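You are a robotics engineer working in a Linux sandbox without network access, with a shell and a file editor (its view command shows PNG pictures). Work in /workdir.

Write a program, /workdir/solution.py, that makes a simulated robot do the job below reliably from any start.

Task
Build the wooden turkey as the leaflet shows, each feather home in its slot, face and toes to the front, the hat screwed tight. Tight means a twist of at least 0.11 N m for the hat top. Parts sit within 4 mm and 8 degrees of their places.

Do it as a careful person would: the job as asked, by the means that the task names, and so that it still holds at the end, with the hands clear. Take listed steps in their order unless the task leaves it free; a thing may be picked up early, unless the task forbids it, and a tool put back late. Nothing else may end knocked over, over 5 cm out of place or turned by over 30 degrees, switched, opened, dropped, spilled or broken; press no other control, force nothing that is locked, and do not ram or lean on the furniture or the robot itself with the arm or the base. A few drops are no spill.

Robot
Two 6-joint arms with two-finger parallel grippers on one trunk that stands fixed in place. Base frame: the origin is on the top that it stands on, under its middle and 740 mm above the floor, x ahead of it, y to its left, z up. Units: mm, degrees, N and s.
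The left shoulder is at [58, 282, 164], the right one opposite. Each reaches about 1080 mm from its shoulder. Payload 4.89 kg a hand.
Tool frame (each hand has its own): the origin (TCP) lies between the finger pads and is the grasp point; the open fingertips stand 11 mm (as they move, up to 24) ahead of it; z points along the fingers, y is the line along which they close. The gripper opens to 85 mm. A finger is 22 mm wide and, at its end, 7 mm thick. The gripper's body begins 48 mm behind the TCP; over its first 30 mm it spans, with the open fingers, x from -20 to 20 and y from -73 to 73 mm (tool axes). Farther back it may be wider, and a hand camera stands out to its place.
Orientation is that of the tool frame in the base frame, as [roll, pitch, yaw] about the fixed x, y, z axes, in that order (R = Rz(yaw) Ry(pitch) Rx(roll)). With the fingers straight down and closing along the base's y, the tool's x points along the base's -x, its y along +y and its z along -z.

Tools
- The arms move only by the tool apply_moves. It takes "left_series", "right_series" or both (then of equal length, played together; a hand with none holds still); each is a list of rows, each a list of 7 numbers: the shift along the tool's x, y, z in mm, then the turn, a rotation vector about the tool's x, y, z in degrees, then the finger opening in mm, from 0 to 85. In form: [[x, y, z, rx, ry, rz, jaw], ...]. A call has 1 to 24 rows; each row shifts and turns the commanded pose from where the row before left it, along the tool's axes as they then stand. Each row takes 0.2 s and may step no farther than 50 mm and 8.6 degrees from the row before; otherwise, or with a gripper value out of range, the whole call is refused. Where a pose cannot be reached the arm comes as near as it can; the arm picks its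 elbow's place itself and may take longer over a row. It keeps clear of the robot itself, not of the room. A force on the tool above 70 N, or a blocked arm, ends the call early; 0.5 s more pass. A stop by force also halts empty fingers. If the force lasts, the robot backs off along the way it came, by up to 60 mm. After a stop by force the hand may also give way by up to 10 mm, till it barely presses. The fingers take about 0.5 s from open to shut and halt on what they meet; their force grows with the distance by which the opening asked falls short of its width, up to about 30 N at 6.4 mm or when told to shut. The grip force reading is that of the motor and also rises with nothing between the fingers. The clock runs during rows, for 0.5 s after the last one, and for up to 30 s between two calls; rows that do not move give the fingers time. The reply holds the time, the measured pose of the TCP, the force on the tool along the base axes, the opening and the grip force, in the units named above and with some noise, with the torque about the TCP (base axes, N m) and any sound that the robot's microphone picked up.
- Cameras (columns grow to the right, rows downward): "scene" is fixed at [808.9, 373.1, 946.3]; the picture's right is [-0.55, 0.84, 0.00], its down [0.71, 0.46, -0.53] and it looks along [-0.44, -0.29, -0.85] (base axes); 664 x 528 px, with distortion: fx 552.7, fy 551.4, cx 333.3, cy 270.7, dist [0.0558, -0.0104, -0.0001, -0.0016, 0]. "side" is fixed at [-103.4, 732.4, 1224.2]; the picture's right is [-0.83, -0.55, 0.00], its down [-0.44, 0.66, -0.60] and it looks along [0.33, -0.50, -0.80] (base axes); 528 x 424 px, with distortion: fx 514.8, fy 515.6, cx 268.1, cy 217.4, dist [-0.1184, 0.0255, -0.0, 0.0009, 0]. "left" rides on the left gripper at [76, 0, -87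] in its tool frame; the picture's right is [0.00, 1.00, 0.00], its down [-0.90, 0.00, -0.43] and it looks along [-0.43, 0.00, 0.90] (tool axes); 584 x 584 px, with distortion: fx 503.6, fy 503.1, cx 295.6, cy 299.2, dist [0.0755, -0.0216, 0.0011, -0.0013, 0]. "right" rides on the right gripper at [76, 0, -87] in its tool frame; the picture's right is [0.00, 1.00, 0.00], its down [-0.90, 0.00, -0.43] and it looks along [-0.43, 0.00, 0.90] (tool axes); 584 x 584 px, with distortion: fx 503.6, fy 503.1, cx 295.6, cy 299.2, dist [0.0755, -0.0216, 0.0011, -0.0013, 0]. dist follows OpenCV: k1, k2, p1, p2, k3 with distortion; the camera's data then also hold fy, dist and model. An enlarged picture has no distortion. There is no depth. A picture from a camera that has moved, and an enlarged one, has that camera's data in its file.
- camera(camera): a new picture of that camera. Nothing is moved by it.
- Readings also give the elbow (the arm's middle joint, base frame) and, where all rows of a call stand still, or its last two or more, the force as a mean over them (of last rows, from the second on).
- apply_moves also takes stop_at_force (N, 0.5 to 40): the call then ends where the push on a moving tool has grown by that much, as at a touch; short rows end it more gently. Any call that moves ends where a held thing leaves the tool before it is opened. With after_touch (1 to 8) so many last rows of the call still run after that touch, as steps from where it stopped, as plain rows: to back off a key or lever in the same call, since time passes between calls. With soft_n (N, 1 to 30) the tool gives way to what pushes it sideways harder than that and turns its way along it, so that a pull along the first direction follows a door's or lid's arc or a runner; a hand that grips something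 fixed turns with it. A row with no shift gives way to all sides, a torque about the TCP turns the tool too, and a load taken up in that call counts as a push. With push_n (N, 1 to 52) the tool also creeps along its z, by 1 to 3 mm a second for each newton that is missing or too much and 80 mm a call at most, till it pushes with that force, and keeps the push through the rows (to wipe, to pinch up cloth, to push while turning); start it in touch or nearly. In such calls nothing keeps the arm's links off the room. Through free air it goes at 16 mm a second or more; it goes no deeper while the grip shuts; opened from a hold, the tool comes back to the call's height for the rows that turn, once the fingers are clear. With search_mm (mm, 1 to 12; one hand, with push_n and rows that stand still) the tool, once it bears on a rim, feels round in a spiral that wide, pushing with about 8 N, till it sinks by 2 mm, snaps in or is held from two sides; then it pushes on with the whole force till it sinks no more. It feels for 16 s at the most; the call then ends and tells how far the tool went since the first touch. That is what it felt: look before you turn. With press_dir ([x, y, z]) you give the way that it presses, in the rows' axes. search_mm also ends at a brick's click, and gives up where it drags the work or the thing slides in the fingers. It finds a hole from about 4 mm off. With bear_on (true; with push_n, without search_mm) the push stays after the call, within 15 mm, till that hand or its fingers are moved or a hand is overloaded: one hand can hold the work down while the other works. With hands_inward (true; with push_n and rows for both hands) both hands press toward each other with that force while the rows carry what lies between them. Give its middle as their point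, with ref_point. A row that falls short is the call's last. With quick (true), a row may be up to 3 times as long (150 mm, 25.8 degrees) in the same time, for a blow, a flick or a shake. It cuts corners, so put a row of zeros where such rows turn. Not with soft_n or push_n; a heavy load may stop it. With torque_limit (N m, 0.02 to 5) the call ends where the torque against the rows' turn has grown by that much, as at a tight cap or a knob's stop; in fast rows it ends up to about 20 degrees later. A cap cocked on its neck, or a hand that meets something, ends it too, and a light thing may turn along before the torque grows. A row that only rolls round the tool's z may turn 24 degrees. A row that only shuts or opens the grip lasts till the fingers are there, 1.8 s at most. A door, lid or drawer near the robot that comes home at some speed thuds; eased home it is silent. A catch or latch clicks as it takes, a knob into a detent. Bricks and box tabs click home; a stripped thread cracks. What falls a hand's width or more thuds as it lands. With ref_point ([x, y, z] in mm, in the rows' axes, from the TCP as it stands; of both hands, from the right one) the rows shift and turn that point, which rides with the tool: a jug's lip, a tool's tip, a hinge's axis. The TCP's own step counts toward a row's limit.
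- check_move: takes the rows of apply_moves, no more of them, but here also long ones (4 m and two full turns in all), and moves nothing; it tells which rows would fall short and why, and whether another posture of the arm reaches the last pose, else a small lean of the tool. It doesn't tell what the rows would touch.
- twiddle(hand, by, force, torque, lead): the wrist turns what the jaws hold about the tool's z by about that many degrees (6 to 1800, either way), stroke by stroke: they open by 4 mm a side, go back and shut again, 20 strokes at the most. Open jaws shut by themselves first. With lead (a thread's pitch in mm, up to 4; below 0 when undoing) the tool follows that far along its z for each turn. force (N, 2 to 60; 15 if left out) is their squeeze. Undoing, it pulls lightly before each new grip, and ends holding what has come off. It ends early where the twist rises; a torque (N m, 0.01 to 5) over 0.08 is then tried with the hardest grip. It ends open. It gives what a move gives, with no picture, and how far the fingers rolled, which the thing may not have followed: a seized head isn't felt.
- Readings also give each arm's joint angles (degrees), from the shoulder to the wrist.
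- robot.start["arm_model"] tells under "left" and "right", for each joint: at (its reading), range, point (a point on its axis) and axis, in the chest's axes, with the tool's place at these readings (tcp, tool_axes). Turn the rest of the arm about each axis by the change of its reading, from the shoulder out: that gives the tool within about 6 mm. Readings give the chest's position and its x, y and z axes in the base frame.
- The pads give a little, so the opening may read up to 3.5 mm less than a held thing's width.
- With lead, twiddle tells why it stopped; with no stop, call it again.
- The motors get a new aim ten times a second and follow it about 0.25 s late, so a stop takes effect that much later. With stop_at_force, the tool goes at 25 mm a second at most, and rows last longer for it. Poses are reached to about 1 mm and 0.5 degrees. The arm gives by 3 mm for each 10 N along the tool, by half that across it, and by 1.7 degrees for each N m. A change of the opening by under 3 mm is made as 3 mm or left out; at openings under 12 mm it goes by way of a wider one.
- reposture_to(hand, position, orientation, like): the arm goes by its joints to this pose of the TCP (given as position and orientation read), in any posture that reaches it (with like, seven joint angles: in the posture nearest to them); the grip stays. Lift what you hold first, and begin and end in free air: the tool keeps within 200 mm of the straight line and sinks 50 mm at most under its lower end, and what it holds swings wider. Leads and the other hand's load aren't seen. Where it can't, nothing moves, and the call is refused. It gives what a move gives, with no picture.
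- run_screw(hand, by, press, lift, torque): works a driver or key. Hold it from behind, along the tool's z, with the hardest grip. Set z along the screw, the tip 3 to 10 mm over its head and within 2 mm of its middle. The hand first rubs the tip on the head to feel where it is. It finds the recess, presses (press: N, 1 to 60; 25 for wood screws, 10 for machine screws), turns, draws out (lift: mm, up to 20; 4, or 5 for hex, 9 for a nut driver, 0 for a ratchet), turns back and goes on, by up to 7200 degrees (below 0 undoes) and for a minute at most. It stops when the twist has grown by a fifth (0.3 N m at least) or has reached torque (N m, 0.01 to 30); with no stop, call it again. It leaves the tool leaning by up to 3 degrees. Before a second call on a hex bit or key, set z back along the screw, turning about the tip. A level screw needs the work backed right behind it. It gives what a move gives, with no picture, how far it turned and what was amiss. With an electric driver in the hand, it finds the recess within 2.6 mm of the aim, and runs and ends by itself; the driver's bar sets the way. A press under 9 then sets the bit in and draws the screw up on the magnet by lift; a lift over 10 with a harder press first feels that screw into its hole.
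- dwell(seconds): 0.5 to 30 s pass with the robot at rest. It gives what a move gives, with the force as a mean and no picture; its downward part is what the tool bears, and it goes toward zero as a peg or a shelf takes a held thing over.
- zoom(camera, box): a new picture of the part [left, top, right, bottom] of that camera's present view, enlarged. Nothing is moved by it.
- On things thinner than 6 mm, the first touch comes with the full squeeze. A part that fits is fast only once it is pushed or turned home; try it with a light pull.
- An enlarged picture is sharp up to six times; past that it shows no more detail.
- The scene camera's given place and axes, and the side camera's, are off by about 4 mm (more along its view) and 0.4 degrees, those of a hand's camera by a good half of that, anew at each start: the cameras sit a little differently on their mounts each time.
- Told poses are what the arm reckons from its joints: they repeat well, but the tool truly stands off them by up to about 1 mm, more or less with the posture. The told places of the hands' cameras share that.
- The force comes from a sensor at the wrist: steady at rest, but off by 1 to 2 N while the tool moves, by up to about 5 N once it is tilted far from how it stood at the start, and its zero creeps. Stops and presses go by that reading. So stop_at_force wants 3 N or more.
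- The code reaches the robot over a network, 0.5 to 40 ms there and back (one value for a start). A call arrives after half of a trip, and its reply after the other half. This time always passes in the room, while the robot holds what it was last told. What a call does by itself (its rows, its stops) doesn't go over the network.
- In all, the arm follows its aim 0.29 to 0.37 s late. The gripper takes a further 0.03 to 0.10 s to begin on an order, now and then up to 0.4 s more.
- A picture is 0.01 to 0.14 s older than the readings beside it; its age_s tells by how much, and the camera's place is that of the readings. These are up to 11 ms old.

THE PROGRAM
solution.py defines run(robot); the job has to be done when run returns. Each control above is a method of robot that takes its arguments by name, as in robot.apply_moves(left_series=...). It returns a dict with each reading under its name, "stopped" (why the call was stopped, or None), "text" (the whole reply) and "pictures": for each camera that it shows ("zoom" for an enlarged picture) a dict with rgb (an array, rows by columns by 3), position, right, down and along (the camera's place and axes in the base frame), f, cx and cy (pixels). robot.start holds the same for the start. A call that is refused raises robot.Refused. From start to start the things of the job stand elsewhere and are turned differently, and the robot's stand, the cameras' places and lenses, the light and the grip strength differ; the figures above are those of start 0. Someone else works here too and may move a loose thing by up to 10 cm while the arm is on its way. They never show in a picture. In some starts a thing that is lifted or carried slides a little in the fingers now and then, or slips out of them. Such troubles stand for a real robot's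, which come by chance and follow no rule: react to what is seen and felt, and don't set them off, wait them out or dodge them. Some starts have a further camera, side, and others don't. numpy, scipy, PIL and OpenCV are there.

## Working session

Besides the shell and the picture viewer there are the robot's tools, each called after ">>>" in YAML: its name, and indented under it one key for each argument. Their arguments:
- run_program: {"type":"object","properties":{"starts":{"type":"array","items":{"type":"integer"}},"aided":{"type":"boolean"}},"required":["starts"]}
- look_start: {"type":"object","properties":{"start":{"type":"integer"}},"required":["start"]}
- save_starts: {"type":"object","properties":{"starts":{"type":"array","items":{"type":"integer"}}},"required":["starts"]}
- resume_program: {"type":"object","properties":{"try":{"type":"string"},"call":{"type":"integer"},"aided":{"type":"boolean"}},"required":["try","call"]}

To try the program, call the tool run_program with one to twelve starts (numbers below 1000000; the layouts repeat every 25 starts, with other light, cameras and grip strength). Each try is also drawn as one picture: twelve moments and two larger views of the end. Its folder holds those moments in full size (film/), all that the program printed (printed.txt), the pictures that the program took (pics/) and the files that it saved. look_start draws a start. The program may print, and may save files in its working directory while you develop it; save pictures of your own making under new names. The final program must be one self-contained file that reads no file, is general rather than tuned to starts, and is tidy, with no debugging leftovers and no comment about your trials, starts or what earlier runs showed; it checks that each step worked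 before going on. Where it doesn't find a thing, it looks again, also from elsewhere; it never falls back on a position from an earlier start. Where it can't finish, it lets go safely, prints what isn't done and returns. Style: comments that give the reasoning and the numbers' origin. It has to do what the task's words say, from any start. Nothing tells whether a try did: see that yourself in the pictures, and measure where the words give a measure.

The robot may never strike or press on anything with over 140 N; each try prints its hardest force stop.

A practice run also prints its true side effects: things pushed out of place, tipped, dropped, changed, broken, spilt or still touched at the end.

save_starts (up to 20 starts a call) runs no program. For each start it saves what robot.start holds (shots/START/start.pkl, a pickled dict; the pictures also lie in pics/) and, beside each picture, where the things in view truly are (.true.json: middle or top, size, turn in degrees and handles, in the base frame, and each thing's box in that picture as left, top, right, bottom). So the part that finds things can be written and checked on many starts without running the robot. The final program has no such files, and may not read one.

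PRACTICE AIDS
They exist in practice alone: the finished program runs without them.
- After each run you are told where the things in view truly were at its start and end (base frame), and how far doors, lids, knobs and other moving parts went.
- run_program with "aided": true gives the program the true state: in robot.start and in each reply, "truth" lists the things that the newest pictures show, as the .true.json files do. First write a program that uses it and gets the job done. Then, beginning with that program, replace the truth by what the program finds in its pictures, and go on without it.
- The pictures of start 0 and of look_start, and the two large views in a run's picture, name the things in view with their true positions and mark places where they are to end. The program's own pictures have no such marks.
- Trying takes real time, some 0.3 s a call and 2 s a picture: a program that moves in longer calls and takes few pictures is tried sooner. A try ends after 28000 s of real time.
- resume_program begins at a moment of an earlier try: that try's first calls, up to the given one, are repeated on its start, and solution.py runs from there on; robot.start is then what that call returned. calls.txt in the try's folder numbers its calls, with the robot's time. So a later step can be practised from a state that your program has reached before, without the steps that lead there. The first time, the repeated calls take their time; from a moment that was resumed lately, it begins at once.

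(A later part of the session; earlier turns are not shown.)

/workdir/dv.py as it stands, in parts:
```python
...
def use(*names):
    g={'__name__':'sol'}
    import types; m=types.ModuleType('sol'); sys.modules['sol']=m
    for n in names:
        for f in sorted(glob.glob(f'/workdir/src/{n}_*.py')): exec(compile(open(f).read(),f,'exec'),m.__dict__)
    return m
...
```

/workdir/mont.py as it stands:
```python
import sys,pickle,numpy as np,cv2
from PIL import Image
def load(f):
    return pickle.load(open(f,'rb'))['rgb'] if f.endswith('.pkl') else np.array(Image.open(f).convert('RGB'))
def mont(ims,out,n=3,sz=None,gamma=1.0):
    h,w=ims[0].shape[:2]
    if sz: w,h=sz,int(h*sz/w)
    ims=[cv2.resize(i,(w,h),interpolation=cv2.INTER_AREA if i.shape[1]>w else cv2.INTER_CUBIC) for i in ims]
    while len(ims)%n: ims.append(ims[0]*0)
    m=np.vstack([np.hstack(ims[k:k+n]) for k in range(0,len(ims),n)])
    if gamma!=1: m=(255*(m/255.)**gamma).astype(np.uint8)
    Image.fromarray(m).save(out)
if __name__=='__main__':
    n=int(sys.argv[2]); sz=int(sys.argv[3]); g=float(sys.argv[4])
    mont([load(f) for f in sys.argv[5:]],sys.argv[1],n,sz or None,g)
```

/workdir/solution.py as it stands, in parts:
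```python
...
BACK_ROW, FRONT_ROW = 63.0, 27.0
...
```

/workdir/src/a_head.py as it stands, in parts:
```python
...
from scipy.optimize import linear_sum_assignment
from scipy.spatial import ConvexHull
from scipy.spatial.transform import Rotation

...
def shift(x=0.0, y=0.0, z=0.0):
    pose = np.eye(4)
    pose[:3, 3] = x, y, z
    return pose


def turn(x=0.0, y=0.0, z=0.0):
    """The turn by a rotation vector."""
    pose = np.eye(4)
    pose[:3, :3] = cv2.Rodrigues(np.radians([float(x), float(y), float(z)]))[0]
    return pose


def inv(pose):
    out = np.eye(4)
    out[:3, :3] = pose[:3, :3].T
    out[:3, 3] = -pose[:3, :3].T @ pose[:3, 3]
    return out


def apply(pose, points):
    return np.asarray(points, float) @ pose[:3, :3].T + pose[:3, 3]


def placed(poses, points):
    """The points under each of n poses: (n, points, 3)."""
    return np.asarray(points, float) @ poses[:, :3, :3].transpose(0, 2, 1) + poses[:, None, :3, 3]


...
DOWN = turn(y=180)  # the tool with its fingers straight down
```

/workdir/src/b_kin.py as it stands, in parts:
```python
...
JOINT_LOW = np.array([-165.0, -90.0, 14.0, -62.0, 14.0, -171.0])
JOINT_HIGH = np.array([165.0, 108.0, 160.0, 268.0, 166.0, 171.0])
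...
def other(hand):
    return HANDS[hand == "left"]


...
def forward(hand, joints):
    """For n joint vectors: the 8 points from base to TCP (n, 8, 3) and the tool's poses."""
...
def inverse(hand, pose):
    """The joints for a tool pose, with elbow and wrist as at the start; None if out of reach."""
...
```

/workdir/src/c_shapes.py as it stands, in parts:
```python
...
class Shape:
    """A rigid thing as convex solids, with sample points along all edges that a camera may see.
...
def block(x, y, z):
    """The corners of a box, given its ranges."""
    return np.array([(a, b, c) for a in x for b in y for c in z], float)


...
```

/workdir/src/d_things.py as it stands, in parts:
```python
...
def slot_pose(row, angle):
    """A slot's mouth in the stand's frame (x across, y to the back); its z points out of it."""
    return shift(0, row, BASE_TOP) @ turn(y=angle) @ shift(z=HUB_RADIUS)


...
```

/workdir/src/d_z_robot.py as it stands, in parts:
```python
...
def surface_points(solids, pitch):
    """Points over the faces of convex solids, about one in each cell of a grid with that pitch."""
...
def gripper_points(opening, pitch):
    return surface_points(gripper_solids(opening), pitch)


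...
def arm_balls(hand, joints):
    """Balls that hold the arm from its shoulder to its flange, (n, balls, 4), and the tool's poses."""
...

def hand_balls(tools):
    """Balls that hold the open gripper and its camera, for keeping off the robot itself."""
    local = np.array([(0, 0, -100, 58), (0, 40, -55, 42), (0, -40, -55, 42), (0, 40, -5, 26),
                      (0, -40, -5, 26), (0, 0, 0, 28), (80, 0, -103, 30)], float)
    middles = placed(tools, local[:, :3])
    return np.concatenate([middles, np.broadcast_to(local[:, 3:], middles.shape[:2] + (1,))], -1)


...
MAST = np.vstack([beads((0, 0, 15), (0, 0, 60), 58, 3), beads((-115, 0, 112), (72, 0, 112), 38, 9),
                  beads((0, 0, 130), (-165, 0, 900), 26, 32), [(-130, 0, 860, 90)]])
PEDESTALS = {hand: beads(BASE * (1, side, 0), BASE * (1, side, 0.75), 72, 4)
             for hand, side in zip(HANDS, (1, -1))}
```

```bash
cd /workdir && cat src/e_vision.py src/f_search.py
```

```text
# ---------------------------------------------------------------- pictures

TABLE = np.array([(-90.0, -760.0), (690.0, 760.0)])  # bounds within which the table top lies
CLEAR_EDGE = 0.12  # an edge's contrast over two pixels; grain gives about 0.04


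class View:
    """A picture without distortion and the pose of its camera (x right, y down, z ahead)."""

    def __init__(self, picture):
        self.rgb = np.asarray(picture["rgb"], np.uint8)
        self.f, self.centre = picture["f"], np.array([picture["cx"], picture["cy"]])
        if picture.get("dist") is not None:
            seen, flat = (np.array([[self.f, 0, self.centre[0]], [0, fy, self.centre[1]], [0, 0, 1]])
                          for fy in (picture.get("fy", self.f), self.f))
            maps = cv2.initUndistortRectifyMap(seen, np.array(picture["dist"], float), None, flat,
                                               self.rgb.shape[1::-1], cv2.CV_32FC1)
            self.rgb = cv2.remap(self.rgb, *maps, cv2.INTER_CUBIC, borderMode=cv2.BORDER_REPLICATE)
        self.size = np.array(self.rgb.shape[1::-1])
        # Logarithms make contrast independent of the light; the 16 keeps down grain in the dark.
        self.log = cv2.GaussianBlur(np.log(self.rgb + np.float32(16)), (0, 0), 0.7)
        self.pose = shift(*picture["position"])
        axes = np.c_[picture["right"], picture["down"], picture["along"]]
        self.pose[:3, :3] = Rotation.from_matrix(axes).as_matrix()
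        self.depth = np.full(self.rgb.shape[:2], np.inf, np.float32)  # of the robot, where it shows
        self.white = None  # the table's colour
        self.flows = {}

    def project(self, points):
        """The pixels of points and their depths."""
        local = apply(inv(self.pose), points)
        return self.f * local[..., :2] / np.maximum(local[..., 2:], 1) + self.centre, local[..., 2]

    def rays(self, pixels):
        flat = (np.asarray(pixels, float) - self.centre) / self.f
        return np.concatenate([flat, np.ones_like(flat[..., :1])], -1) @ self.pose[:3, :3].T

    def paint(self, image, solid, value, rim=3):
        """Fills the outline of a convex solid, and rim pixels round it."""
        pixels, depths = self.project(solid)
        if np.sum(depths > 15) > 2:
            hull = cv2.convexHull(np.clip(pixels[depths > 15], -2e4, 2e4).astype(np.int32))
            cv2.fillConvexPoly(image, hull, value)
            cv2.polylines(image, [hull], True, value, 2 * rim)

    def note_robot(self, balls, own_gripper):
        ball = lathed([(0.5, -0.87), (1.03, 0), (0.5, 0.87)], 10) @ self.pose[:3, :3].T
        depths = self.project(balls[:, :3])[1]
        for index in np.argsort(-depths):
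            if depths[index] > 1.2 * balls[index, 3]:
                self.paint(self.depth, balls[index, :3] + ball * balls[index, 3], depths[index])
        for solid in own_gripper:
            self.paint(self.depth, solid, 0.0, rim=round(self.f / 200))

    def note_white(self, default):
        """Takes the pale, greyish pixels within the table's bounds for the table's colour."""
        pixels = np.stack(np.meshgrid(*[np.arange(5, size, 10) for size in self.size]), -1).reshape(-1, 2)
        rays = self.rays(pixels)
        spots = self.pose[:3, 3] + rays * self.pose[2, 3] / np.maximum(-rays[:, 2:], 0.01)
        free = np.all((spots[:, :2] > TABLE[0]) & (spots[:, :2] < TABLE[1]), 1)
        colours = self.log[pixels[:, 1], pixels[:, 0]][free & np.isinf(self.depth[pixels[:, 1], pixels[:, 0]])]
        grey = colours[(np.ptp(colours, axis=1) < 0.33) & (colours.mean(1) > 4.5)]
        self.white = np.median(grey, 0) if len(grey) > 150 else default

    def shows(self, pixels, depths, depth_image=None):
        """Which points, as projected, lie in the picture and not behind the robot."""
        inside = np.all((pixels > 3) & (pixels < self.size - 4), -1) & (depths > 15)
        column, row = np.moveaxis(np.clip(pixels, 0, self.size - 1).astype(int), -1, 0)
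        return inside & (depths < (self.depth if depth_image is None else depth_image)[row, column])

    def sees(self, points, screens=()):
        seen = self.shows(*self.project(points))
        for shape, pose in screens:
            if seen.any():
                back = inv(pose)
                seen[seen] = ~shape.hides(apply(back, self.pose[:3, 3]), apply(back, points[seen]))
        return seen

    def tints(self, pixels):
        """The colours at pixels, in the terms of COLOURS."""
        return (self.sample(self.log, pixels) - self.white) @ np.array(
            [[1 / 3, 1, 0], [1 / 3, -1, 1], [1 / 3, 0, -1]], np.float32)

    def edge_flow(self, blur):
        """The edges as vectors at twice the angle of their normals, so that clutter cancels in the blur."""
        if blur not in self.flows:
            x, y = (cv2.Sobel(self.log, -1, *order, scale=0.25) for order in ((1, 0), (0, 1)))
            flow = np.dstack([np.sum(x * x - y * y, 2), np.sum(2 * x * y, 2)])
            flow /= np.linalg.norm(flow, axis=2, keepdims=True) + CLEAR_EDGE ** 2
            self.flows[blur] = cv2.GaussianBlur(flow, (0, 0), blur) * blur
        return self.flows[blur]

    def sample(self, image, pixels):
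        pixels = pixels.astype(np.float32)
        flat = pixels.reshape(len(pixels), -1, 2)
        out = cv2.remap(image, flat[..., 0], flat[..., 1], cv2.INTER_LINEAR, borderMode=cv2.BORDER_REPLICATE)
        return out.reshape(pixels.shape[:-1] + image.shape[2:])


@dataclass
class Trace:
    """Edge samples of a shape in one view, and the edges that the picture has across each."""
    view: View
    points: np.ndarray  # in the shape's frame
    across: np.ndarray  # unit normals in the picture
    weight: np.ndarray
    scale: np.ndarray  # pixels for each mm
    found: np.ndarray = None  # (samples, 4): places of the picture's edges along across
    strength: np.ndarray = None  # their contrast, from 0 to 1


def visible_edges(view, shape, pose, screens=(), most=400):
    """The outline, creases and marks of a shape that the view shows at this pose."""
    eye = apply(inv(pose), view.pose[:3, 3])
    toward = unit(eye - shape.points)
    facing_a, facing_b = np.sum(toward * shape.normal_a, 1), np.sum(toward * shape.normal_b, 1)
    outline = facing_a * facing_b < 0
    inner = (shape.is_crease | shape.is_mark) & (np.minimum(facing_a, facing_b) > 0.2)
    chosen = np.flatnonzero(outline | inner)
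    chosen = chosen[view.sees(apply(pose, shape.points[chosen]), [(shape, pose), *screens])]
    chosen = chosen[np.linspace(0, len(chosen) - 1, min(most, len(chosen))).astype(int)]
    points = apply(pose, shape.points[chosen])
    pixels, depths = view.project(points)
    run = view.project(points + shape.tangents[chosen] @ pose[:3, :3].T)[0] - pixels
    scale = view.f / depths
    # Creases often have next to no contrast; edges seen end-on count for little.
    weight = np.where(outline | shape.is_mark, 1.0, 0.3)[chosen] * np.minimum(
        shape.length[chosen] * np.linalg.norm(run, axis=1) / scale, 1.0)
    return Trace(view, shape.points[chosen], unit(run[:, ::-1] * [1, -1]), weight, scale)


def find_edges(trace, pose, reach):
    """Looks across each sample, reach mm to either side, for the four clearest edges."""
    view, across = trace.view, trace.across
    pixels = view.project(apply(pose, trace.points))[0]
    half = int(np.clip(reach * np.median(trace.scale), 4, 60))
    line = pixels[:, None] + np.arange(-half - 2, half + 3)[:, None] * across[:, None]
    sideways = (across[:, ::-1] * [1, -1])[:, None]
    profile = sum(view.sample(view.log, line + k * sideways) for k in (-1.5, 0, 1.5)) / 3
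    slope = np.linalg.norm(profile[:, 2:] - profile[:, :-2], axis=2)
    before, here, after = slope[:, :-2], slope[:, 1:-1], slope[:, 2:]
    peaks = np.where((here >= before) & (here > after), here, 0)
    place = np.arange(-half, half + 1) + (before - after) / 2 / np.minimum(before + after - 2 * here, -1e-6)
    best = np.argsort(-peaks, 1)[:, :4]
    peaks = np.take_along_axis(peaks, best, 1)
    trace.found = np.take_along_axis(place, best, 1) + np.sum(pixels * across, 1)[:, None]
    trace.strength = peaks ** 2 / (peaks ** 2 + CLEAR_EDGE ** 2)


def pull(trace, pose, blur):
    """How far (mm) the picture's edges lie off the samples, how surely, and the derivatives.

    Edges within about blur mm attract. The derivatives are by a step of the shape in its own
    axes and by a step of the camera in its own."""
    view = trace.view
    relative = inv(view.pose) @ pose
    local = apply(relative, trace.points)
    pixels = view.f * local[:, :2] / local[:, 2:] + view.centre
    miss = (trace.found - np.sum(pixels * trace.across, 1)[:, None]) / trace.scale[:, None]
    spread = np.maximum(blur, 0.8 / trace.scale)[:, None]
    likely = trace.strength * np.exp(-0.5 * np.minimum((miss / spread) ** 2, 50))
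    total = likely.sum(1) + 1e-9
    normal = np.c_[trace.across, -np.sum(trace.across * local[:, :2], 1) / local[:, 2]]
    own = normal @ relative[:3, :3]
    by_shape = np.c_[own, np.radians(np.cross(trace.points, own))]
    by_camera = -np.c_[normal, np.radians(np.cross(local, normal))]
    return np.sum(likely * miss, 1) / total, likely.max(1), by_shape, by_camera


@dataclass
class Fit:
    pose: np.ndarray
    match: float  # the share of the expected edges that the pictures have
    count: float  # how many edge samples that is reckoned from


def best_of(fits):
    return max(fits, key=lambda fit: fit.match)


def fit_pose(shape, pose, views, doubt, screens=(), reach=4.0, finest=0.25, frame=None):
    """Moves a shape until its edges lie on those of the pictures.

    doubt is how far the given pose may be wrong: mm along and degrees about the axes of frame,
    which is the pose itself if left out."""
    first, inside = pose, np.eye(4) if frame is None else inv(frame) @ pose
    carry = np.kron(np.eye(2), inside[:3, :3])  # from a step in the shape's axes to one in frame's
    carry[:3, 3:] = np.radians(np.cross(inside[:3, 3], inside[:3, :3].T).T)
    stiffness = carry.T @ np.diag(1 / np.square(doubt)) @ carry
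    match = count = 0.0
    for reach in np.geomspace(reach, max(3 * finest, 0.6), 3):
        traces = [visible_edges(view, shape, pose, screens) for view in views]
        traces = [trace for trace in traces if len(trace.points) > 5]
        if not traces:
            return Fit(first, 0.0, 0.0)
        for trace in traces:
            find_edges(trace, pose, 1.5 * reach)
        for blur in np.geomspace(reach * 0.7, reach / 3, 4):
            matrix, vector = stiffness.copy(), -stiffness @ step_between(first, pose)
            match = count = 0.0
            for trace in traces:
                miss, sure, slopes, _ = pull(trace, pose, blur)
                weight = trace.weight * sure / (sure + 0.15) * sure / np.maximum(blur, 0.8 / trace.scale) ** 2
                matrix += slopes.T @ (weight[:, None] * slopes)
                vector += slopes.T @ (weight * miss)
                match, count = match + trace.weight @ sure, count + trace.weight.sum()
            pose = pose @ stepped(np.linalg.solve(matrix, vector))
    return Fit(pose, match / count, count)


# ---------------------------------------------------------------- searching

def likeness(tints, colour):
    """How well tints go with a colour, from 0 to 1.

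    Shade changes the brightness and gloss the saturation much more than either changes the hue."""
    brightness, *chroma = COLOURS[colour]
    saturation = math.hypot(*chroma)
    along = unit(np.add(chroma, 1e-6))
    off = tints[..., 1:] - np.float32(chroma)
    misfit = (((tints[..., 0] - brightness) / 0.3) ** 2 + (off @ along / (0.05 + 0.2 * saturation)) ** 2
              + (off @ (along[::-1] * [1, -1]) / (0.05 + 0.06 * saturation)) ** 2)
    return 1 / (1 + (misfit / 4) ** 2)


def colour_scores(kind, poses, views, masks):
    """For each pose, how far the views show the kind's colours where they should be."""
    scores = []
    for colour, points in kind.patches:
        places = placed(poses, points)
        total, count = 0.0, 0.0
        for view, mask in zip(views, masks):
            pixels, depths = view.project(places)
            seen = view.shows(pixels, depths, mask)
            if seen.any():
                total = total + np.sum(likeness(view.tints(pixels), colour) * seen, 1)
                count = count + seen.sum(1)
        scores.append(np.zeros(len(poses)) + total / (count + 0.15 * len(points)))
    return 0.5 * scores[0] + 0.5 * np.mean(scores, 0)


def table_grid(region, cell, height):
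    ranges = [np.arange(low, high, cell) for low, high in np.transpose(region)]
    return np.stack(np.meshgrid(*ranges, [height], indexing="ij"), -1)[:, :, 0]


def blobs(kind, rest, views, masks, region, most):
    """Places on the table where the kind's leading colour makes a blob of its size."""
    colour, points = kind.patches[0]
    inner, outer = kind.blob
    cell = float(np.clip(inner / 4, 2.5, 6))
    grid = table_grid(region, cell, apply(rest, points)[:, 2].mean())
    total, count = np.zeros((2,) + grid.shape[:2], np.float32)
    for view, mask in zip(views, masks):
        pixels, depths = view.project(grid)
        # Steep views count most, as they show a thing where it stands.
        weight = view.shows(pixels, depths, mask) * unit(view.pose[:3, 3] - grid)[..., 2] ** 4
        total += weight * likeness(view.tints(pixels), colour)
        count += weight
    span = np.arange(-round(outer / cell) - 1, round(outer / cell) + 2) * cell
    radii = np.hypot(span, span[:, None])
    disc, rim = ((cv2.filter2D(total, -1, kernel / kernel.sum()) /
                  (cv2.filter2D(count, -1, kernel / kernel.sum()) + 0.1))
                 for kernel in (1.0 * (radii <= inner), 1.0 * (abs(radii - outer) <= cell)))
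    contrast, places = disc - rim, []
    while len(places) < most and contrast.max() > 0.15:
        places.append(grid[np.unravel_index(contrast.argmax(), contrast.shape)])
        contrast[np.linalg.norm(grid - places[-1], axis=-1) < max(outer * 0.7, 20)] = 0
    return places


def poses_round(kind, rest, place):
    """Poses to try for a blob, in groups of like yaw: (yaws, shifts, 4, 4)."""
    lead = apply(rest, kind.patches[0][1]).mean(0)
    period = kind.period if rest[2, 2] > 0.99 else 360
    span = np.linspace(-1, 1, 7) * max(kind.blob[0] * 0.4, 4)
    yaws = np.arange(0, period, 3 if kind.shape.radius > 80 else 15)
    poses = np.array([on_table(*place[:2], yaw) @ shift(-lead[0], -lead[1]) @ rest for yaw in yaws])
    return poses[:, None] + np.array([shift(x, y) - np.eye(4) for x in span for y in span])


def fit_on_table(shape, pose, views, screens, reach, finest=0.4):
    """Fits a thing that keeps its way of lying: it may only slide and turn on the table."""
    middle = apply(pose, shape.middle)
    frame = shift(*middle[:2])
    return fit_pose(shape, pose, views, [3 * reach, 3 * reach, 0.4, 0.1, 0.1, 15], screens, reach, finest, frame)


def slide_onto_edges(shape, pose, views, screens, span):
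    """The pose, slid by up to span mm and turned a little, at which most edges run the right way."""
    middle, steps = shift(*apply(pose, shape.middle)[:2]), np.linspace(-span, span, 13)
    turns = np.linspace(-1, 1, 5) * min(math.degrees(span / 2 / shape.radius), 12)
    poses = np.array([middle @ turn(z=yaw) @ inv(middle) @ pose for yaw in turns])
    poses = (poses[:, None] + np.array([shift(x, y) - np.eye(4) for x in steps for y in steps])).reshape(-1, 4, 4)
    scores = np.zeros(len(poses))
    for view in views:
        trace = visible_edges(view, shape, pose, screens, most=120)
        if len(trace.points) > 5:
            pixels, depths = view.project(placed(poses, trace.points))
            flow = view.sample(view.edge_flow(round(1 + span / 9 * np.median(trace.scale))), pixels)
            x, y = trace.across.T
            scores += (flow[..., 0] * (x * x - y * y) + flow[..., 1] * 2 * x * y) * view.shows(pixels, depths) @ trace.weight
    return poses[scores.argmax()]


def masks_of(views, screens):
    """Depth images in which the robot and the things already known hide what lies behind them."""
    masks = [view.depth.copy() for view in views]
    for view, mask in zip(views, masks):
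        for shape, pose in screens:
            for solid in shape.corners:
                view.paint(mask, apply(pose, solid), 0.0, rim=1)
    return masks


def search(kind, shape, views, screens, region, rests=(np.eye(4),), most=4):
    """The likeliest place of a thing in the region: a Fit whose match includes its colours."""
    masks = masks_of(views, screens)
    span = float(np.clip(shape.radius / 4, 8, 30))

    def tried(start):
        start = slide_onto_edges(shape, start, views, screens, span)
        fit = fit_on_table(shape, start, views, screens, span / 5 + 1, 0.7)
        fit.match *= colour_scores(kind, fit.pose[None], views, masks)[0] * fit.count / (fit.count + 15)
        return fit

    fits = [Fit(None, 0.0, 0.0)]
    for rest in rests:
        for place in blobs(kind, rest, views, masks, region, most):
            poses = poses_round(kind, rest, place)
            scores = colour_scores(kind, poses.reshape(-1, 4, 4), views, masks).reshape(poses.shape[:2])
            by_yaw = scores.max(1)
            for _ in range(4):
                yaw = by_yaw.argmax()
                if by_yaw[yaw] < max(0.3, 0.8 * scores.max(), best_of(fits).match):
                    break
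                start = poses[yaw, scores[yaw].argmax()]
                fits.append(tried(start))
                by_yaw[[gap(start, pose)[1] < 20 for pose in poses[:, 0]]] = 0
    # An outline often fits nearly as well when it is turned by quarters, so these are tried too.
    best = best_of(fits)
    if best.pose is not None:
        middle = shift(*apply(best.pose, shape.middle if shape.radius > 45 else np.zeros(3))[:2])
        fits += [tried(middle @ turn(z=yaw) @ inv(middle) @ best.pose) for yaw in range(0, kind.period, 90)]
    return best_of(fits)


def table_bounds(views):
    """The range of x and y in which the table's plane looks grey in the views."""
    grid = table_grid(TABLE, 10, 0)
    grey = count = 0
    for view in views:
        pixels, depths = view.project(grid)
        seen, tints = view.shows(pixels, depths), view.tints(pixels)
        grey = grey + seen * (np.linalg.norm(tints[..., 1:], axis=-1) < 0.09) * (tints[..., 0] > -0.5)
        count = count + seen
    plain = cv2.erode(np.uint8(grey > 0.6 * count), np.ones((5, 5), np.uint8))
    spots = grid[plain > 0][:, :2]
    return np.array([spots.min(0) - 20, spots.max(0) + 20]) if len(spots) > 2000 else TABLE
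```

```bash
cd /workdir && cat t10.py dv.py drv.py drv2.py
```

```text
from dv import *
m=use('a','b','c','d','e','f'); globals().update({k:v for k,v in vars(m).items() if not k.startswith('__')})
import time,json
np.set_printoptions(precision=2,suppress=True,linewidth=160)
def mkview(p,C):
    v=View(p); v.pose=v.pose@C; r=p['reading']; h=p['cam']
    balls=[MAST,*PEDESTALS.values()]
    for a in HANDS:
        b,T=arm_balls(a,np.delete(r[a+'_joint angles'],2)); balls.append(b[0] if a!=h else b[0][:-10])
        if a!=h: balls.append(hand_balls(T)[0])
    v.note_robot(np.vstack(balls),[apply(p['tool'][h],s) for s in gripper_solids(round(r[h+'_grip_width']))[:12]])
    v.note_white(np.log([170,170,170.])); return v
def survey(s):
    ps=[L(f) for f in sorted(glob.glob(f'runs/00[89]_start{s}/*.pkl'))]; C={}
    for h in HANDS:
        vs=[]
        for p in ps:
            if p['cam']==h: v=View(p); v.pose=inv(p['tool'][h])@v.pose; vs.append(v)
        f=fit_pose(Shape(pad_solids(85),pitch=1.),np.eye(4),vs,[2,2,2,.1,.1,.1],reach=3,finest=.15); C[h]=inv(vs[0].pose)@inv(f.pose)@vs[0].pose
    return [mkview(p,C[p['cam']]) for p in ps]
def truth(s):
    T={}
    for f in glob.glob(f'shots/{s}/pics/*.true.json'):
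        for t in json.load(open(f))['things']: T[(t['name'],tuple(t['centre']))]=t
    return list(T.values())
def racked(kind,fs,pl): return Shape(kind.shape.corners+[c+[x,y,7] for x,y in pl for c in fs.corners],kind.shape.marks,4.)
WH={LONG_RACK:racked(LONG_RACK,LONG_SHAPE,LONG_PLACES),SHORT_RACK:racked(SHORT_RACK,SHORT_SHAPE,SHORT_PLACES)}
def findall(views):
    screens=[]; out={}; reg=table_bounds(views); print(reg.ravel(),end=' ')
    for k in (STAND,LONG_RACK,SHORT_RACK,COLOUR_CARD,LEAFLET,FEET,BODY,WINGS,HEAD,BRIM,HAT,COLLAR):
        f=search(k,WH.get(k,k.shape),views,screens,reg); out[k.name]=f
        if f.pose is not None and f.match>0.15: screens.append((k.bulk or WH.get(k,k.shape),f.pose))
    return out,screens
def ortho(views,z,res=1.6):
    G=np.stack(np.meshgrid(np.arange(-100,700,res),np.arange(-700,700,res),[z],indexing='ij'),-1)[:,:,0]
    best=np.zeros(G.shape[:2]); out=np.zeros(G.shape[:2]+(3,),np.uint8)
    for v in views:
        uv,d=v.project(G); w=v.shows(uv,d)*unit(v.pose[:3,3]-G)[...,2]; im=v.sample(v.rgb,uv)
        out[w>best]=im[w>best]; best=np.maximum(best,w)
    return out
if __name__=='__main__':
  ims=[]
  for s in sys.argv[1:]:
    t=time.time(); views=survey(s); out,screens=findall(views)
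    print(s,round(time.time()-t),' '.join(f"{k[:7]}:{f.match:.2f}" for k,f in out.items()))
    er=[]
    for t in truth(s):
        for n,k in(('stand',STAND),('feet',FEET),('body',BODY)):
            if n in t['name'] and out[n].pose is not None: er.append((n,np.round(apply(out[n].pose,k.shape.middle)[:2]-t['centre'][:2]).tolist(),round((yaw_of(out[n].pose)-t['yaw']+k.period/2)%k.period-k.period/2)))
    print('    ',er)
    pickle.dump({k:f.pose for k,f in out.items()},open(f'v/found{s}.pkl','wb'))
    im=ortho(views,12.)
    for k in (STAND,LONG_RACK,SHORT_RACK,COLOUR_CARD,LEAFLET)+POST_PARTS:
        P=out[k.name].pose
        if P is None: continue
        for c in (k.bulk or k.shape).corners:
            cv2.polylines(im,[cv2.convexHull(((apply(P,c)[:,1::-1]+[700,100])/1.6).astype(np.int32))],True,(0,255,0),1)
        cv2.putText(im,k.name,tuple(((P[1::-1,3]+[725,100])/1.6).astype(int)),0,0.45,(0,0,255))
    ims.append(im)
  mont(ims[:6],'v/a.png',2,None,0.8)
import pickle,glob,sys,os
from mont import mont
def L(f): return pickle.load(open(f,'rb'))
def use(*names):
    g={'__name__':'sol'}
    import types; m=types.ModuleType('sol'); sys.modules['sol']=m
    for n in names:
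        for f in sorted(glob.glob(f'/workdir/src/{n}_*.py')): exec(compile(open(f).read(),f,'exec'),m.__dict__)
    return m
def draw(m,view,items,S=1,screens=()):
    import cv2,numpy as np
    im=cv2.resize(view.rgb,None,fx=S,fy=S,interpolation=cv2.INTER_CUBIC)
    im=(255*(im/255.)**0.75).astype(np.uint8)
    for shape,pose in items:
        t=m.visible_edges(view,shape,pose,screens,3000)
        for u in view.project(m.apply(pose,t.points))[0]: cv2.circle(im,tuple(np.round(((u+0.5)*S-0.5)*16).astype(int)),14,(0,255,0),-1,cv2.LINE_AA,4)
    return im

import pickle
class D:
    def __init__(s,robot):
        s.r=robot; s.last=robot.start; s.jaw={h:(85. if s.last[h+'_grip_width']>80 else 0.) for h in HANDS}
        s.aim={h:s.pose(h) for h in HANDS}; s.n=0
    def pose(s,h):
        T=shift(*s.last[h+'_position']); T[:3,:3]=Rotation.from_euler('xyz',s.last[h+'_orientation'],degrees=True).as_matrix(); return T
    def rows(s,h,T,lin,n=None,step=48):
        if lin:
            d,a=gap(s.aim[h],T); n=n or max(1,math.ceil(max(d/step,a/8.3))); st=step_between(s.aim[h],T)
            ps=[s.aim[h]@stepped(st*i/n) for i in range(n+1)]
        else:
            q0,q1=inverse(h,s.aim[h]),inverse(h,T); assert q1 is not None,T
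            for k in ([n] if n else range(1,200)):
                ps=forward(h,np.linspace(q0,q1,k+1))[1]
                if all(gap(a,b)[0]<48 and gap(a,b)[1]<8.3 for a,b in zip(ps,ps[1:])): break
        return [[float(v) for v in step_between(a,b)]+[s.jaw[h]] for a,b in zip(ps,ps[1:])]
    def go(s,h,T,jaw=None,lin=False,step=48,rest=1,**kw):
        if jaw is not None: s.jaw[h]=float(jaw)
        rows=s.rows(h,T,lin,step=step)+[[0]*6+[s.jaw[h]]]*rest
        s.aim[h]=T
        while rows:
            s.last=s.r.apply_moves(**{h+'_series':rows[:24]},**kw); rows=rows[24:]
            if s.last['stopped']: print('STOPPED',s.last['stopped']); s.aim[h]=s.pose(h); break
        if kw: s.aim[h]=s.pose(h)
        if not getattr(s,'quiet',0): s.say(h)
    def say(s,h,tag=''):
        print(tag,h,s.last['time'],s.last[h+'_position'],s.last[h+'_orientation'],'F',s.last[h+'_contact_force'],'T',s.last[h+'_torque'],'w',s.last[h+'_grip_width'],s.last.get('sound',''))
    def both(s,TL,TR):
        Ts={'left':TL,'right':TR}
        n=max(len(s.rows(h,Ts[h],False)) for h in HANDS)
        rows={h:s.rows(h,Ts[h],False,n)+[[0]*6+[s.jaw[h]]] for h in HANDS}; s.aim=Ts
        for k in range(0,n+1,24):
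            s.last=s.r.apply_moves(left_series=rows['left'][k:k+24],right_series=rows['right'][k:k+24])
            if s.last['stopped']: print('STOPPED',s.last['stopped'])
    def grip(s,h,w):
        s.jaw[h]=float(w); s.last=s.r.apply_moves(**{h+'_series':[[0]*6+[float(w)]]}); s.say(h,'grip')
    def snap(s,cam,name,at=None,half=30):
        if at is None: r=s.r.camera(camera=cam); p=dict(r['pictures'][cam])
        else:
            v=apply(inv(s.pose(cam)@shift(*CAMERA_AT)@turn(y=-CAMERA_LEAN)),at)
            u=295.6+503.6*v[1]/v[2]; w=299.2-503.6*v[0]/v[2]; k=max(48,503.6*half/v[2])
            u=min(max(u,k),584-k); w=min(max(w,k),584-k)
            r=s.r.zoom(camera=cam,box=[int(u-k),int(w-k),int(u+k),int(w+k)]); p=dict(r['pictures']['zoom'])
        p['rgb']=np.array(p['rgb']); p['cam']=cam
        p['reading']={k:v for k,v in s.last.items() if k not in('pictures','text')}
        p['tool']={h:s.pose(h) for h in HANDS}; p['truth']=r.get('truth')
        pickle.dump(p,open(name+'.pkl','wb')); return p
def mir(T): return MIRROR@T@MIRROR
np.set_printoptions(precision=2,suppress=True,linewidth=160)
class E(D):
    C={h:np.eye(4) for h in HANDS}; k=0
    def view(s,h,at=None,half=30,name=None):
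        s.k+=1
        p=s.snap(h,name or f'p{s.k:02d}',at,half); v=View(p); v.pose=v.pose@s.C[h]; return v
    def calib(s,h):
        T=s.pose(h); w=s.last[h+'_grip_width']
        v=s.view(h,T[:3,3],55); f=fit_pose(pads_shape(w),T,[v],[2,2,2,.2,.2,.2],reach=3,finest=.15)
        s.C[h]=inv(v.pose)@T@inv(f.pose)@v.pose; print('calib',h,step_between(np.eye(4),s.C[h]),round(f.match,2))
    def mv(s,h,rows,**kw):
        s.last=s.r.apply_moves(**{h+'_series':[[float(x) for x in r]+[s.jaw[h]] for r in rows]},**kw)
    def rel(s,h,ref,tag=''):
        T=s.pose(h); print(tag,s.last['time'],step_between(ref,T),'F',T[:3,:3].T@s.last[h+'_contact_force'],'T',T[:3,:3].T@s.last[h+'_torque'],s.last[h+'_grip_width'],s.last['stopped'],[l for l in s.last['text'].split('\n') if not l.startswith(('left','right','chest','time','head','truth'))])
```

```bash
cd /workdir && cat > src/g_clear.py <<'EOF'


# ---------------------------------------------------------------- keeping clear

FAR = 30.0  # distances are not reckoned beyond this
ON_THE_WAY = 16.0  # kept free between places: the arm lags and so cuts corners
AT_WORK = 1.5  # kept free on the slow, straight way to a grip or a seat
LEVERS = np.radians([750, 750, 550, 350, 350, 150])  # mm of the hand for a degree of each joint
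CHAIRS = (Shape([block((700, 1200), (-900, 900), (-50, 250))], pitch=500.0), np.eye(4))
# An idle arm stands upright with its hand high, turned to wherever it is out of the way.
PARKED = [np.array([heading, lean, 50.0, lean + 110.0, 90.0, 0.0])
          for lean in (-5.0, -30.0) for heading in (0, -25, 25, -50, 50, -75, 75, -100, 100)]


def robot_balls(hand, joints):
    balls, tools = arm_balls(hand, joints)
    return np.concatenate([balls, hand_balls(tools)], 1), tools


def ball_gap(a, b):
    """The least distance between two sets of balls, for each posture."""
    a, b = a[..., :, None, :], b[..., None, :, :]
    return (np.linalg.norm(a[..., :3] - b[..., :3], axis=-1) - a[..., 3] - b[..., 3]).min((-1, -2))


@lru_cache(None)
def shape_points(shape, pitch):
    return surface_points(shape.corners, pitch)


class Room:
    """All that one arm has to keep clear of: things as (shape, pose), and the robot itself."""

    def __init__(self, hand, obstacles, idle_joints=None):
        self.hand = hand
        self.obstacles = [(shape, inv(pose), apply(pose, shape.middle)) for shape, pose in [CHAIRS, *obstacles]]
        self.fixed = np.vstack([MAST, PEDESTALS[other(hand)]])
        if idle_joints is not None:
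            self.fixed = np.vstack([self.fixed, robot_balls(other(hand), idle_joints)[0][0]])

    def slack(self, joints, points, load=np.zeros((0, 3))):
        """For each posture, the least distance to anything.

        points are the gripper's and load the held thing's, both in the tool frame."""
        balls, tools = robot_balls(self.hand, joints)
        cloud = placed(tools, np.vstack([points, load]))
        links = balls[:, :HAND_BALL] + [0, 0, 0, 5]
        # The fingertips may come right down to the table.
        slack = np.minimum(cloud[..., 2].min(1) + AT_WORK, (links[..., 2] - links[..., 3]).min(1))
        slack = np.minimum(slack, FAR)
        for shape, back, middle in self.obstacles:
            for centres, radii in ((cloud, np.zeros(cloud.shape[:2])), (links[..., :3], links[..., 3])):
                near = np.nonzero(np.sum((centres - middle) ** 2, -1) < (shape.radius + radii + FAR) ** 2)
                local = apply(back, centres[near])
                boxed = np.linalg.norm(local - np.clip(local, shape.low, shape.high), axis=1)
                close = boxed - radii[near] < slack[near[0]]
                if close.any():
                    distance = shape.distance(local[close])
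                    distance = np.where(boxed[close] > 0, np.maximum(distance, boxed[close]), distance)
                    np.minimum.at(slack, near[0][close], distance - radii[near][close])
        tips = placed(tools, load[::max(1, len(load) // 12)])
        balls = np.concatenate([balls, np.concatenate([tips, np.full(tips.shape[:2] + (1,), 8.0)], -1)], 1)
        own = [ball_gap(balls[:, ELBOW_BALL:], self.fixed), ball_gap(balls[:, :ELBOW_BALL], self.fixed),
               ball_gap(balls[:, WRIST_BALL - 5:], PEDESTALS[self.hand]),
               ball_gap(balls[:, WRIST_BALL + 5:], balls[:, :ELBOW_BALL]),
               ball_gap(balls[:, HAND_BALL:], balls[:, ELBOW_BALL:WRIST_BALL])]
        return np.minimum(slack, np.min(own, 0) - SELF_MARGIN)


def travel(change):
    """Roughly how far the hand goes for a change of the joints."""
    return np.linalg.norm(change * LEVERS, axis=-1)


def route(room, start, goal, points, load):
    """Postures from start to goal with free ways between them, or None.

    It is the shortest way over a growing set of way points; only the legs of the way that is
    shortest so far are checked."""
    ends = np.array([start, goal])
    at_ends = room.slack(ends, points, load)

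    def is_free(postures):
        # Near an end that lies in a tight place, the margin grows from what it is there.
        need = (at_ends - 1 + 0.1 * travel(postures[:, None] - ends)).min(1)
        return room.slack(postures, points, load) >= np.minimum(need, ON_THE_WAY)

    def leg_is_free(a, b):
        postures = np.linspace(a, b, 2 + int(travel(b - a) / 14))
        return all(is_free(postures[first::4]).all() for first in (2, 0, 1, 3) if first < len(postures))

    tools = forward(room.hand, ends)[1]
    fresh = [inverse(room.hand, shift(z=up) @ tool) for tool in tools for up in (50, 110, 200, 320)]
    fresh += [inverse(room.hand, tool @ shift(z=-back)) for tool in tools for back in (60, 140)]
    fresh = [posture for posture in fresh if posture is not None]
    nodes, known, dice = ends, {}, np.random.default_rng(0)
    for spread in (8, 15, 25, 35):
        fresh += [np.r_[a[0], b[1:]] for a in ends for b in (*ends, PARKED[0], (a + PARKED[0]) / 2)]
        fresh += list(start + np.outer(dice.uniform(-0.1, 1.1, 30), goal - start)
                      + dice.normal([0, -0.6, -0.4, 0, 0, 0], 1, (30, 6)) * spread)
        fresh = np.unique(np.clip(fresh, JOINT_LOW, JOINT_HIGH), axis=0)
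        nodes, fresh = np.vstack([nodes, fresh[is_free(fresh)]]), []
        costs = travel(nodes[:, None] - nodes) + 60  # each halt costs some time
        for (a, b), free in known.items():
            costs[a, b] = costs[a, b] if free else 0
        for _ in range(120):
            before = dijkstra(costs, indices=1, return_predecessors=True)[1]
            way = [0]
            while before[way[-1]] >= 0:
                way.append(before[way[-1]])
            if way == [0]:
                break
            for a, b in zip(way, way[1:]):
                if (a, b) not in known:
                    known[a, b] = known[b, a] = leg_is_free(nodes[a], nodes[b])
                if not known[a, b]:
                    costs[a, b] = costs[b, a] = 0
                    break
            else:
                return nodes[way]
    return None
EOF
python3 - <<'EOF'
import re
p='/workdir/src/a_head.py'; s=open(p).read()
s=s.replace("from scipy.spatial import ConvexHull\n","from scipy.sparse.csgraph import dijkstra\nfrom scipy.spatial import ConvexHull\n"); open(p,'w').write(s)
p='/workdir/src/d_z_robot.py'; s=open(p).read()
s=s.replace('''def hand_balls(tools):''','''ELBOW_BALL, WRIST_BALL, HAND_BALL = 16, 32, 47  # where each begins in the row of balls
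SELF_MARGIN = 8.0


def hand_balls(tools):'''); open(p,'w').write(s)
EOF
cat > t12.py <<'EOF'
from dv import *
m=use('a','b','c','d','e','f','g'); globals().update({k:v for k,v in vars(m).items() if not k.startswith('__')})
np.set_printoptions(precision=1,suppress=True,linewidth=160)
import time
longs=[(LONG_SHAPE,slot_pose(BACK_ROW,a)@shift(z=-22)) for a in range(-54,55,18)]
print([len(gripper_points(20,p)) for p in (4,6,8,12)])
for op in (8,14,18):
  for ang in (9,45):
    for tilt in (0,):
      out=[]
      for depth in (10,5,0,-5,-8,-11,-14):
        T=slot_pose(FRONT_ROW,ang)@shift(z=-22+88-depth)@turn(y=tilt)@DOWN
        pts=apply(T,gripper_points(op,2))
        out.append(min(s.distance(apply(inv(P),pts)).min() for s,P in longs))
      print(op,ang,tilt,np.array(out))
EOF
python3 t12.py
```

```text
[5921, 2608, 1342, 589]
8 9 0 [-4.  -4.  -4.  -3.5 -2.6 -2.2 -0.7]
8 45 0 [-4.  -4.  -4.  -3.5 -2.6 -2.2 -0.7]
14 9 0 [-4.  -4.  -4.  -3.  -2.6 -2.2 -1.5]
14 45 0 [-4.  -4.  -4.  -3.  -2.6 -2.2 -1.5]
18 9 0 [-4.  -4.  -3.9 -3.9 -3.9 -2.9 -1.7]
18 45 0 [-4.  -4.  -3.9 -3.9 -3.9 -2.9 -1.7]
```

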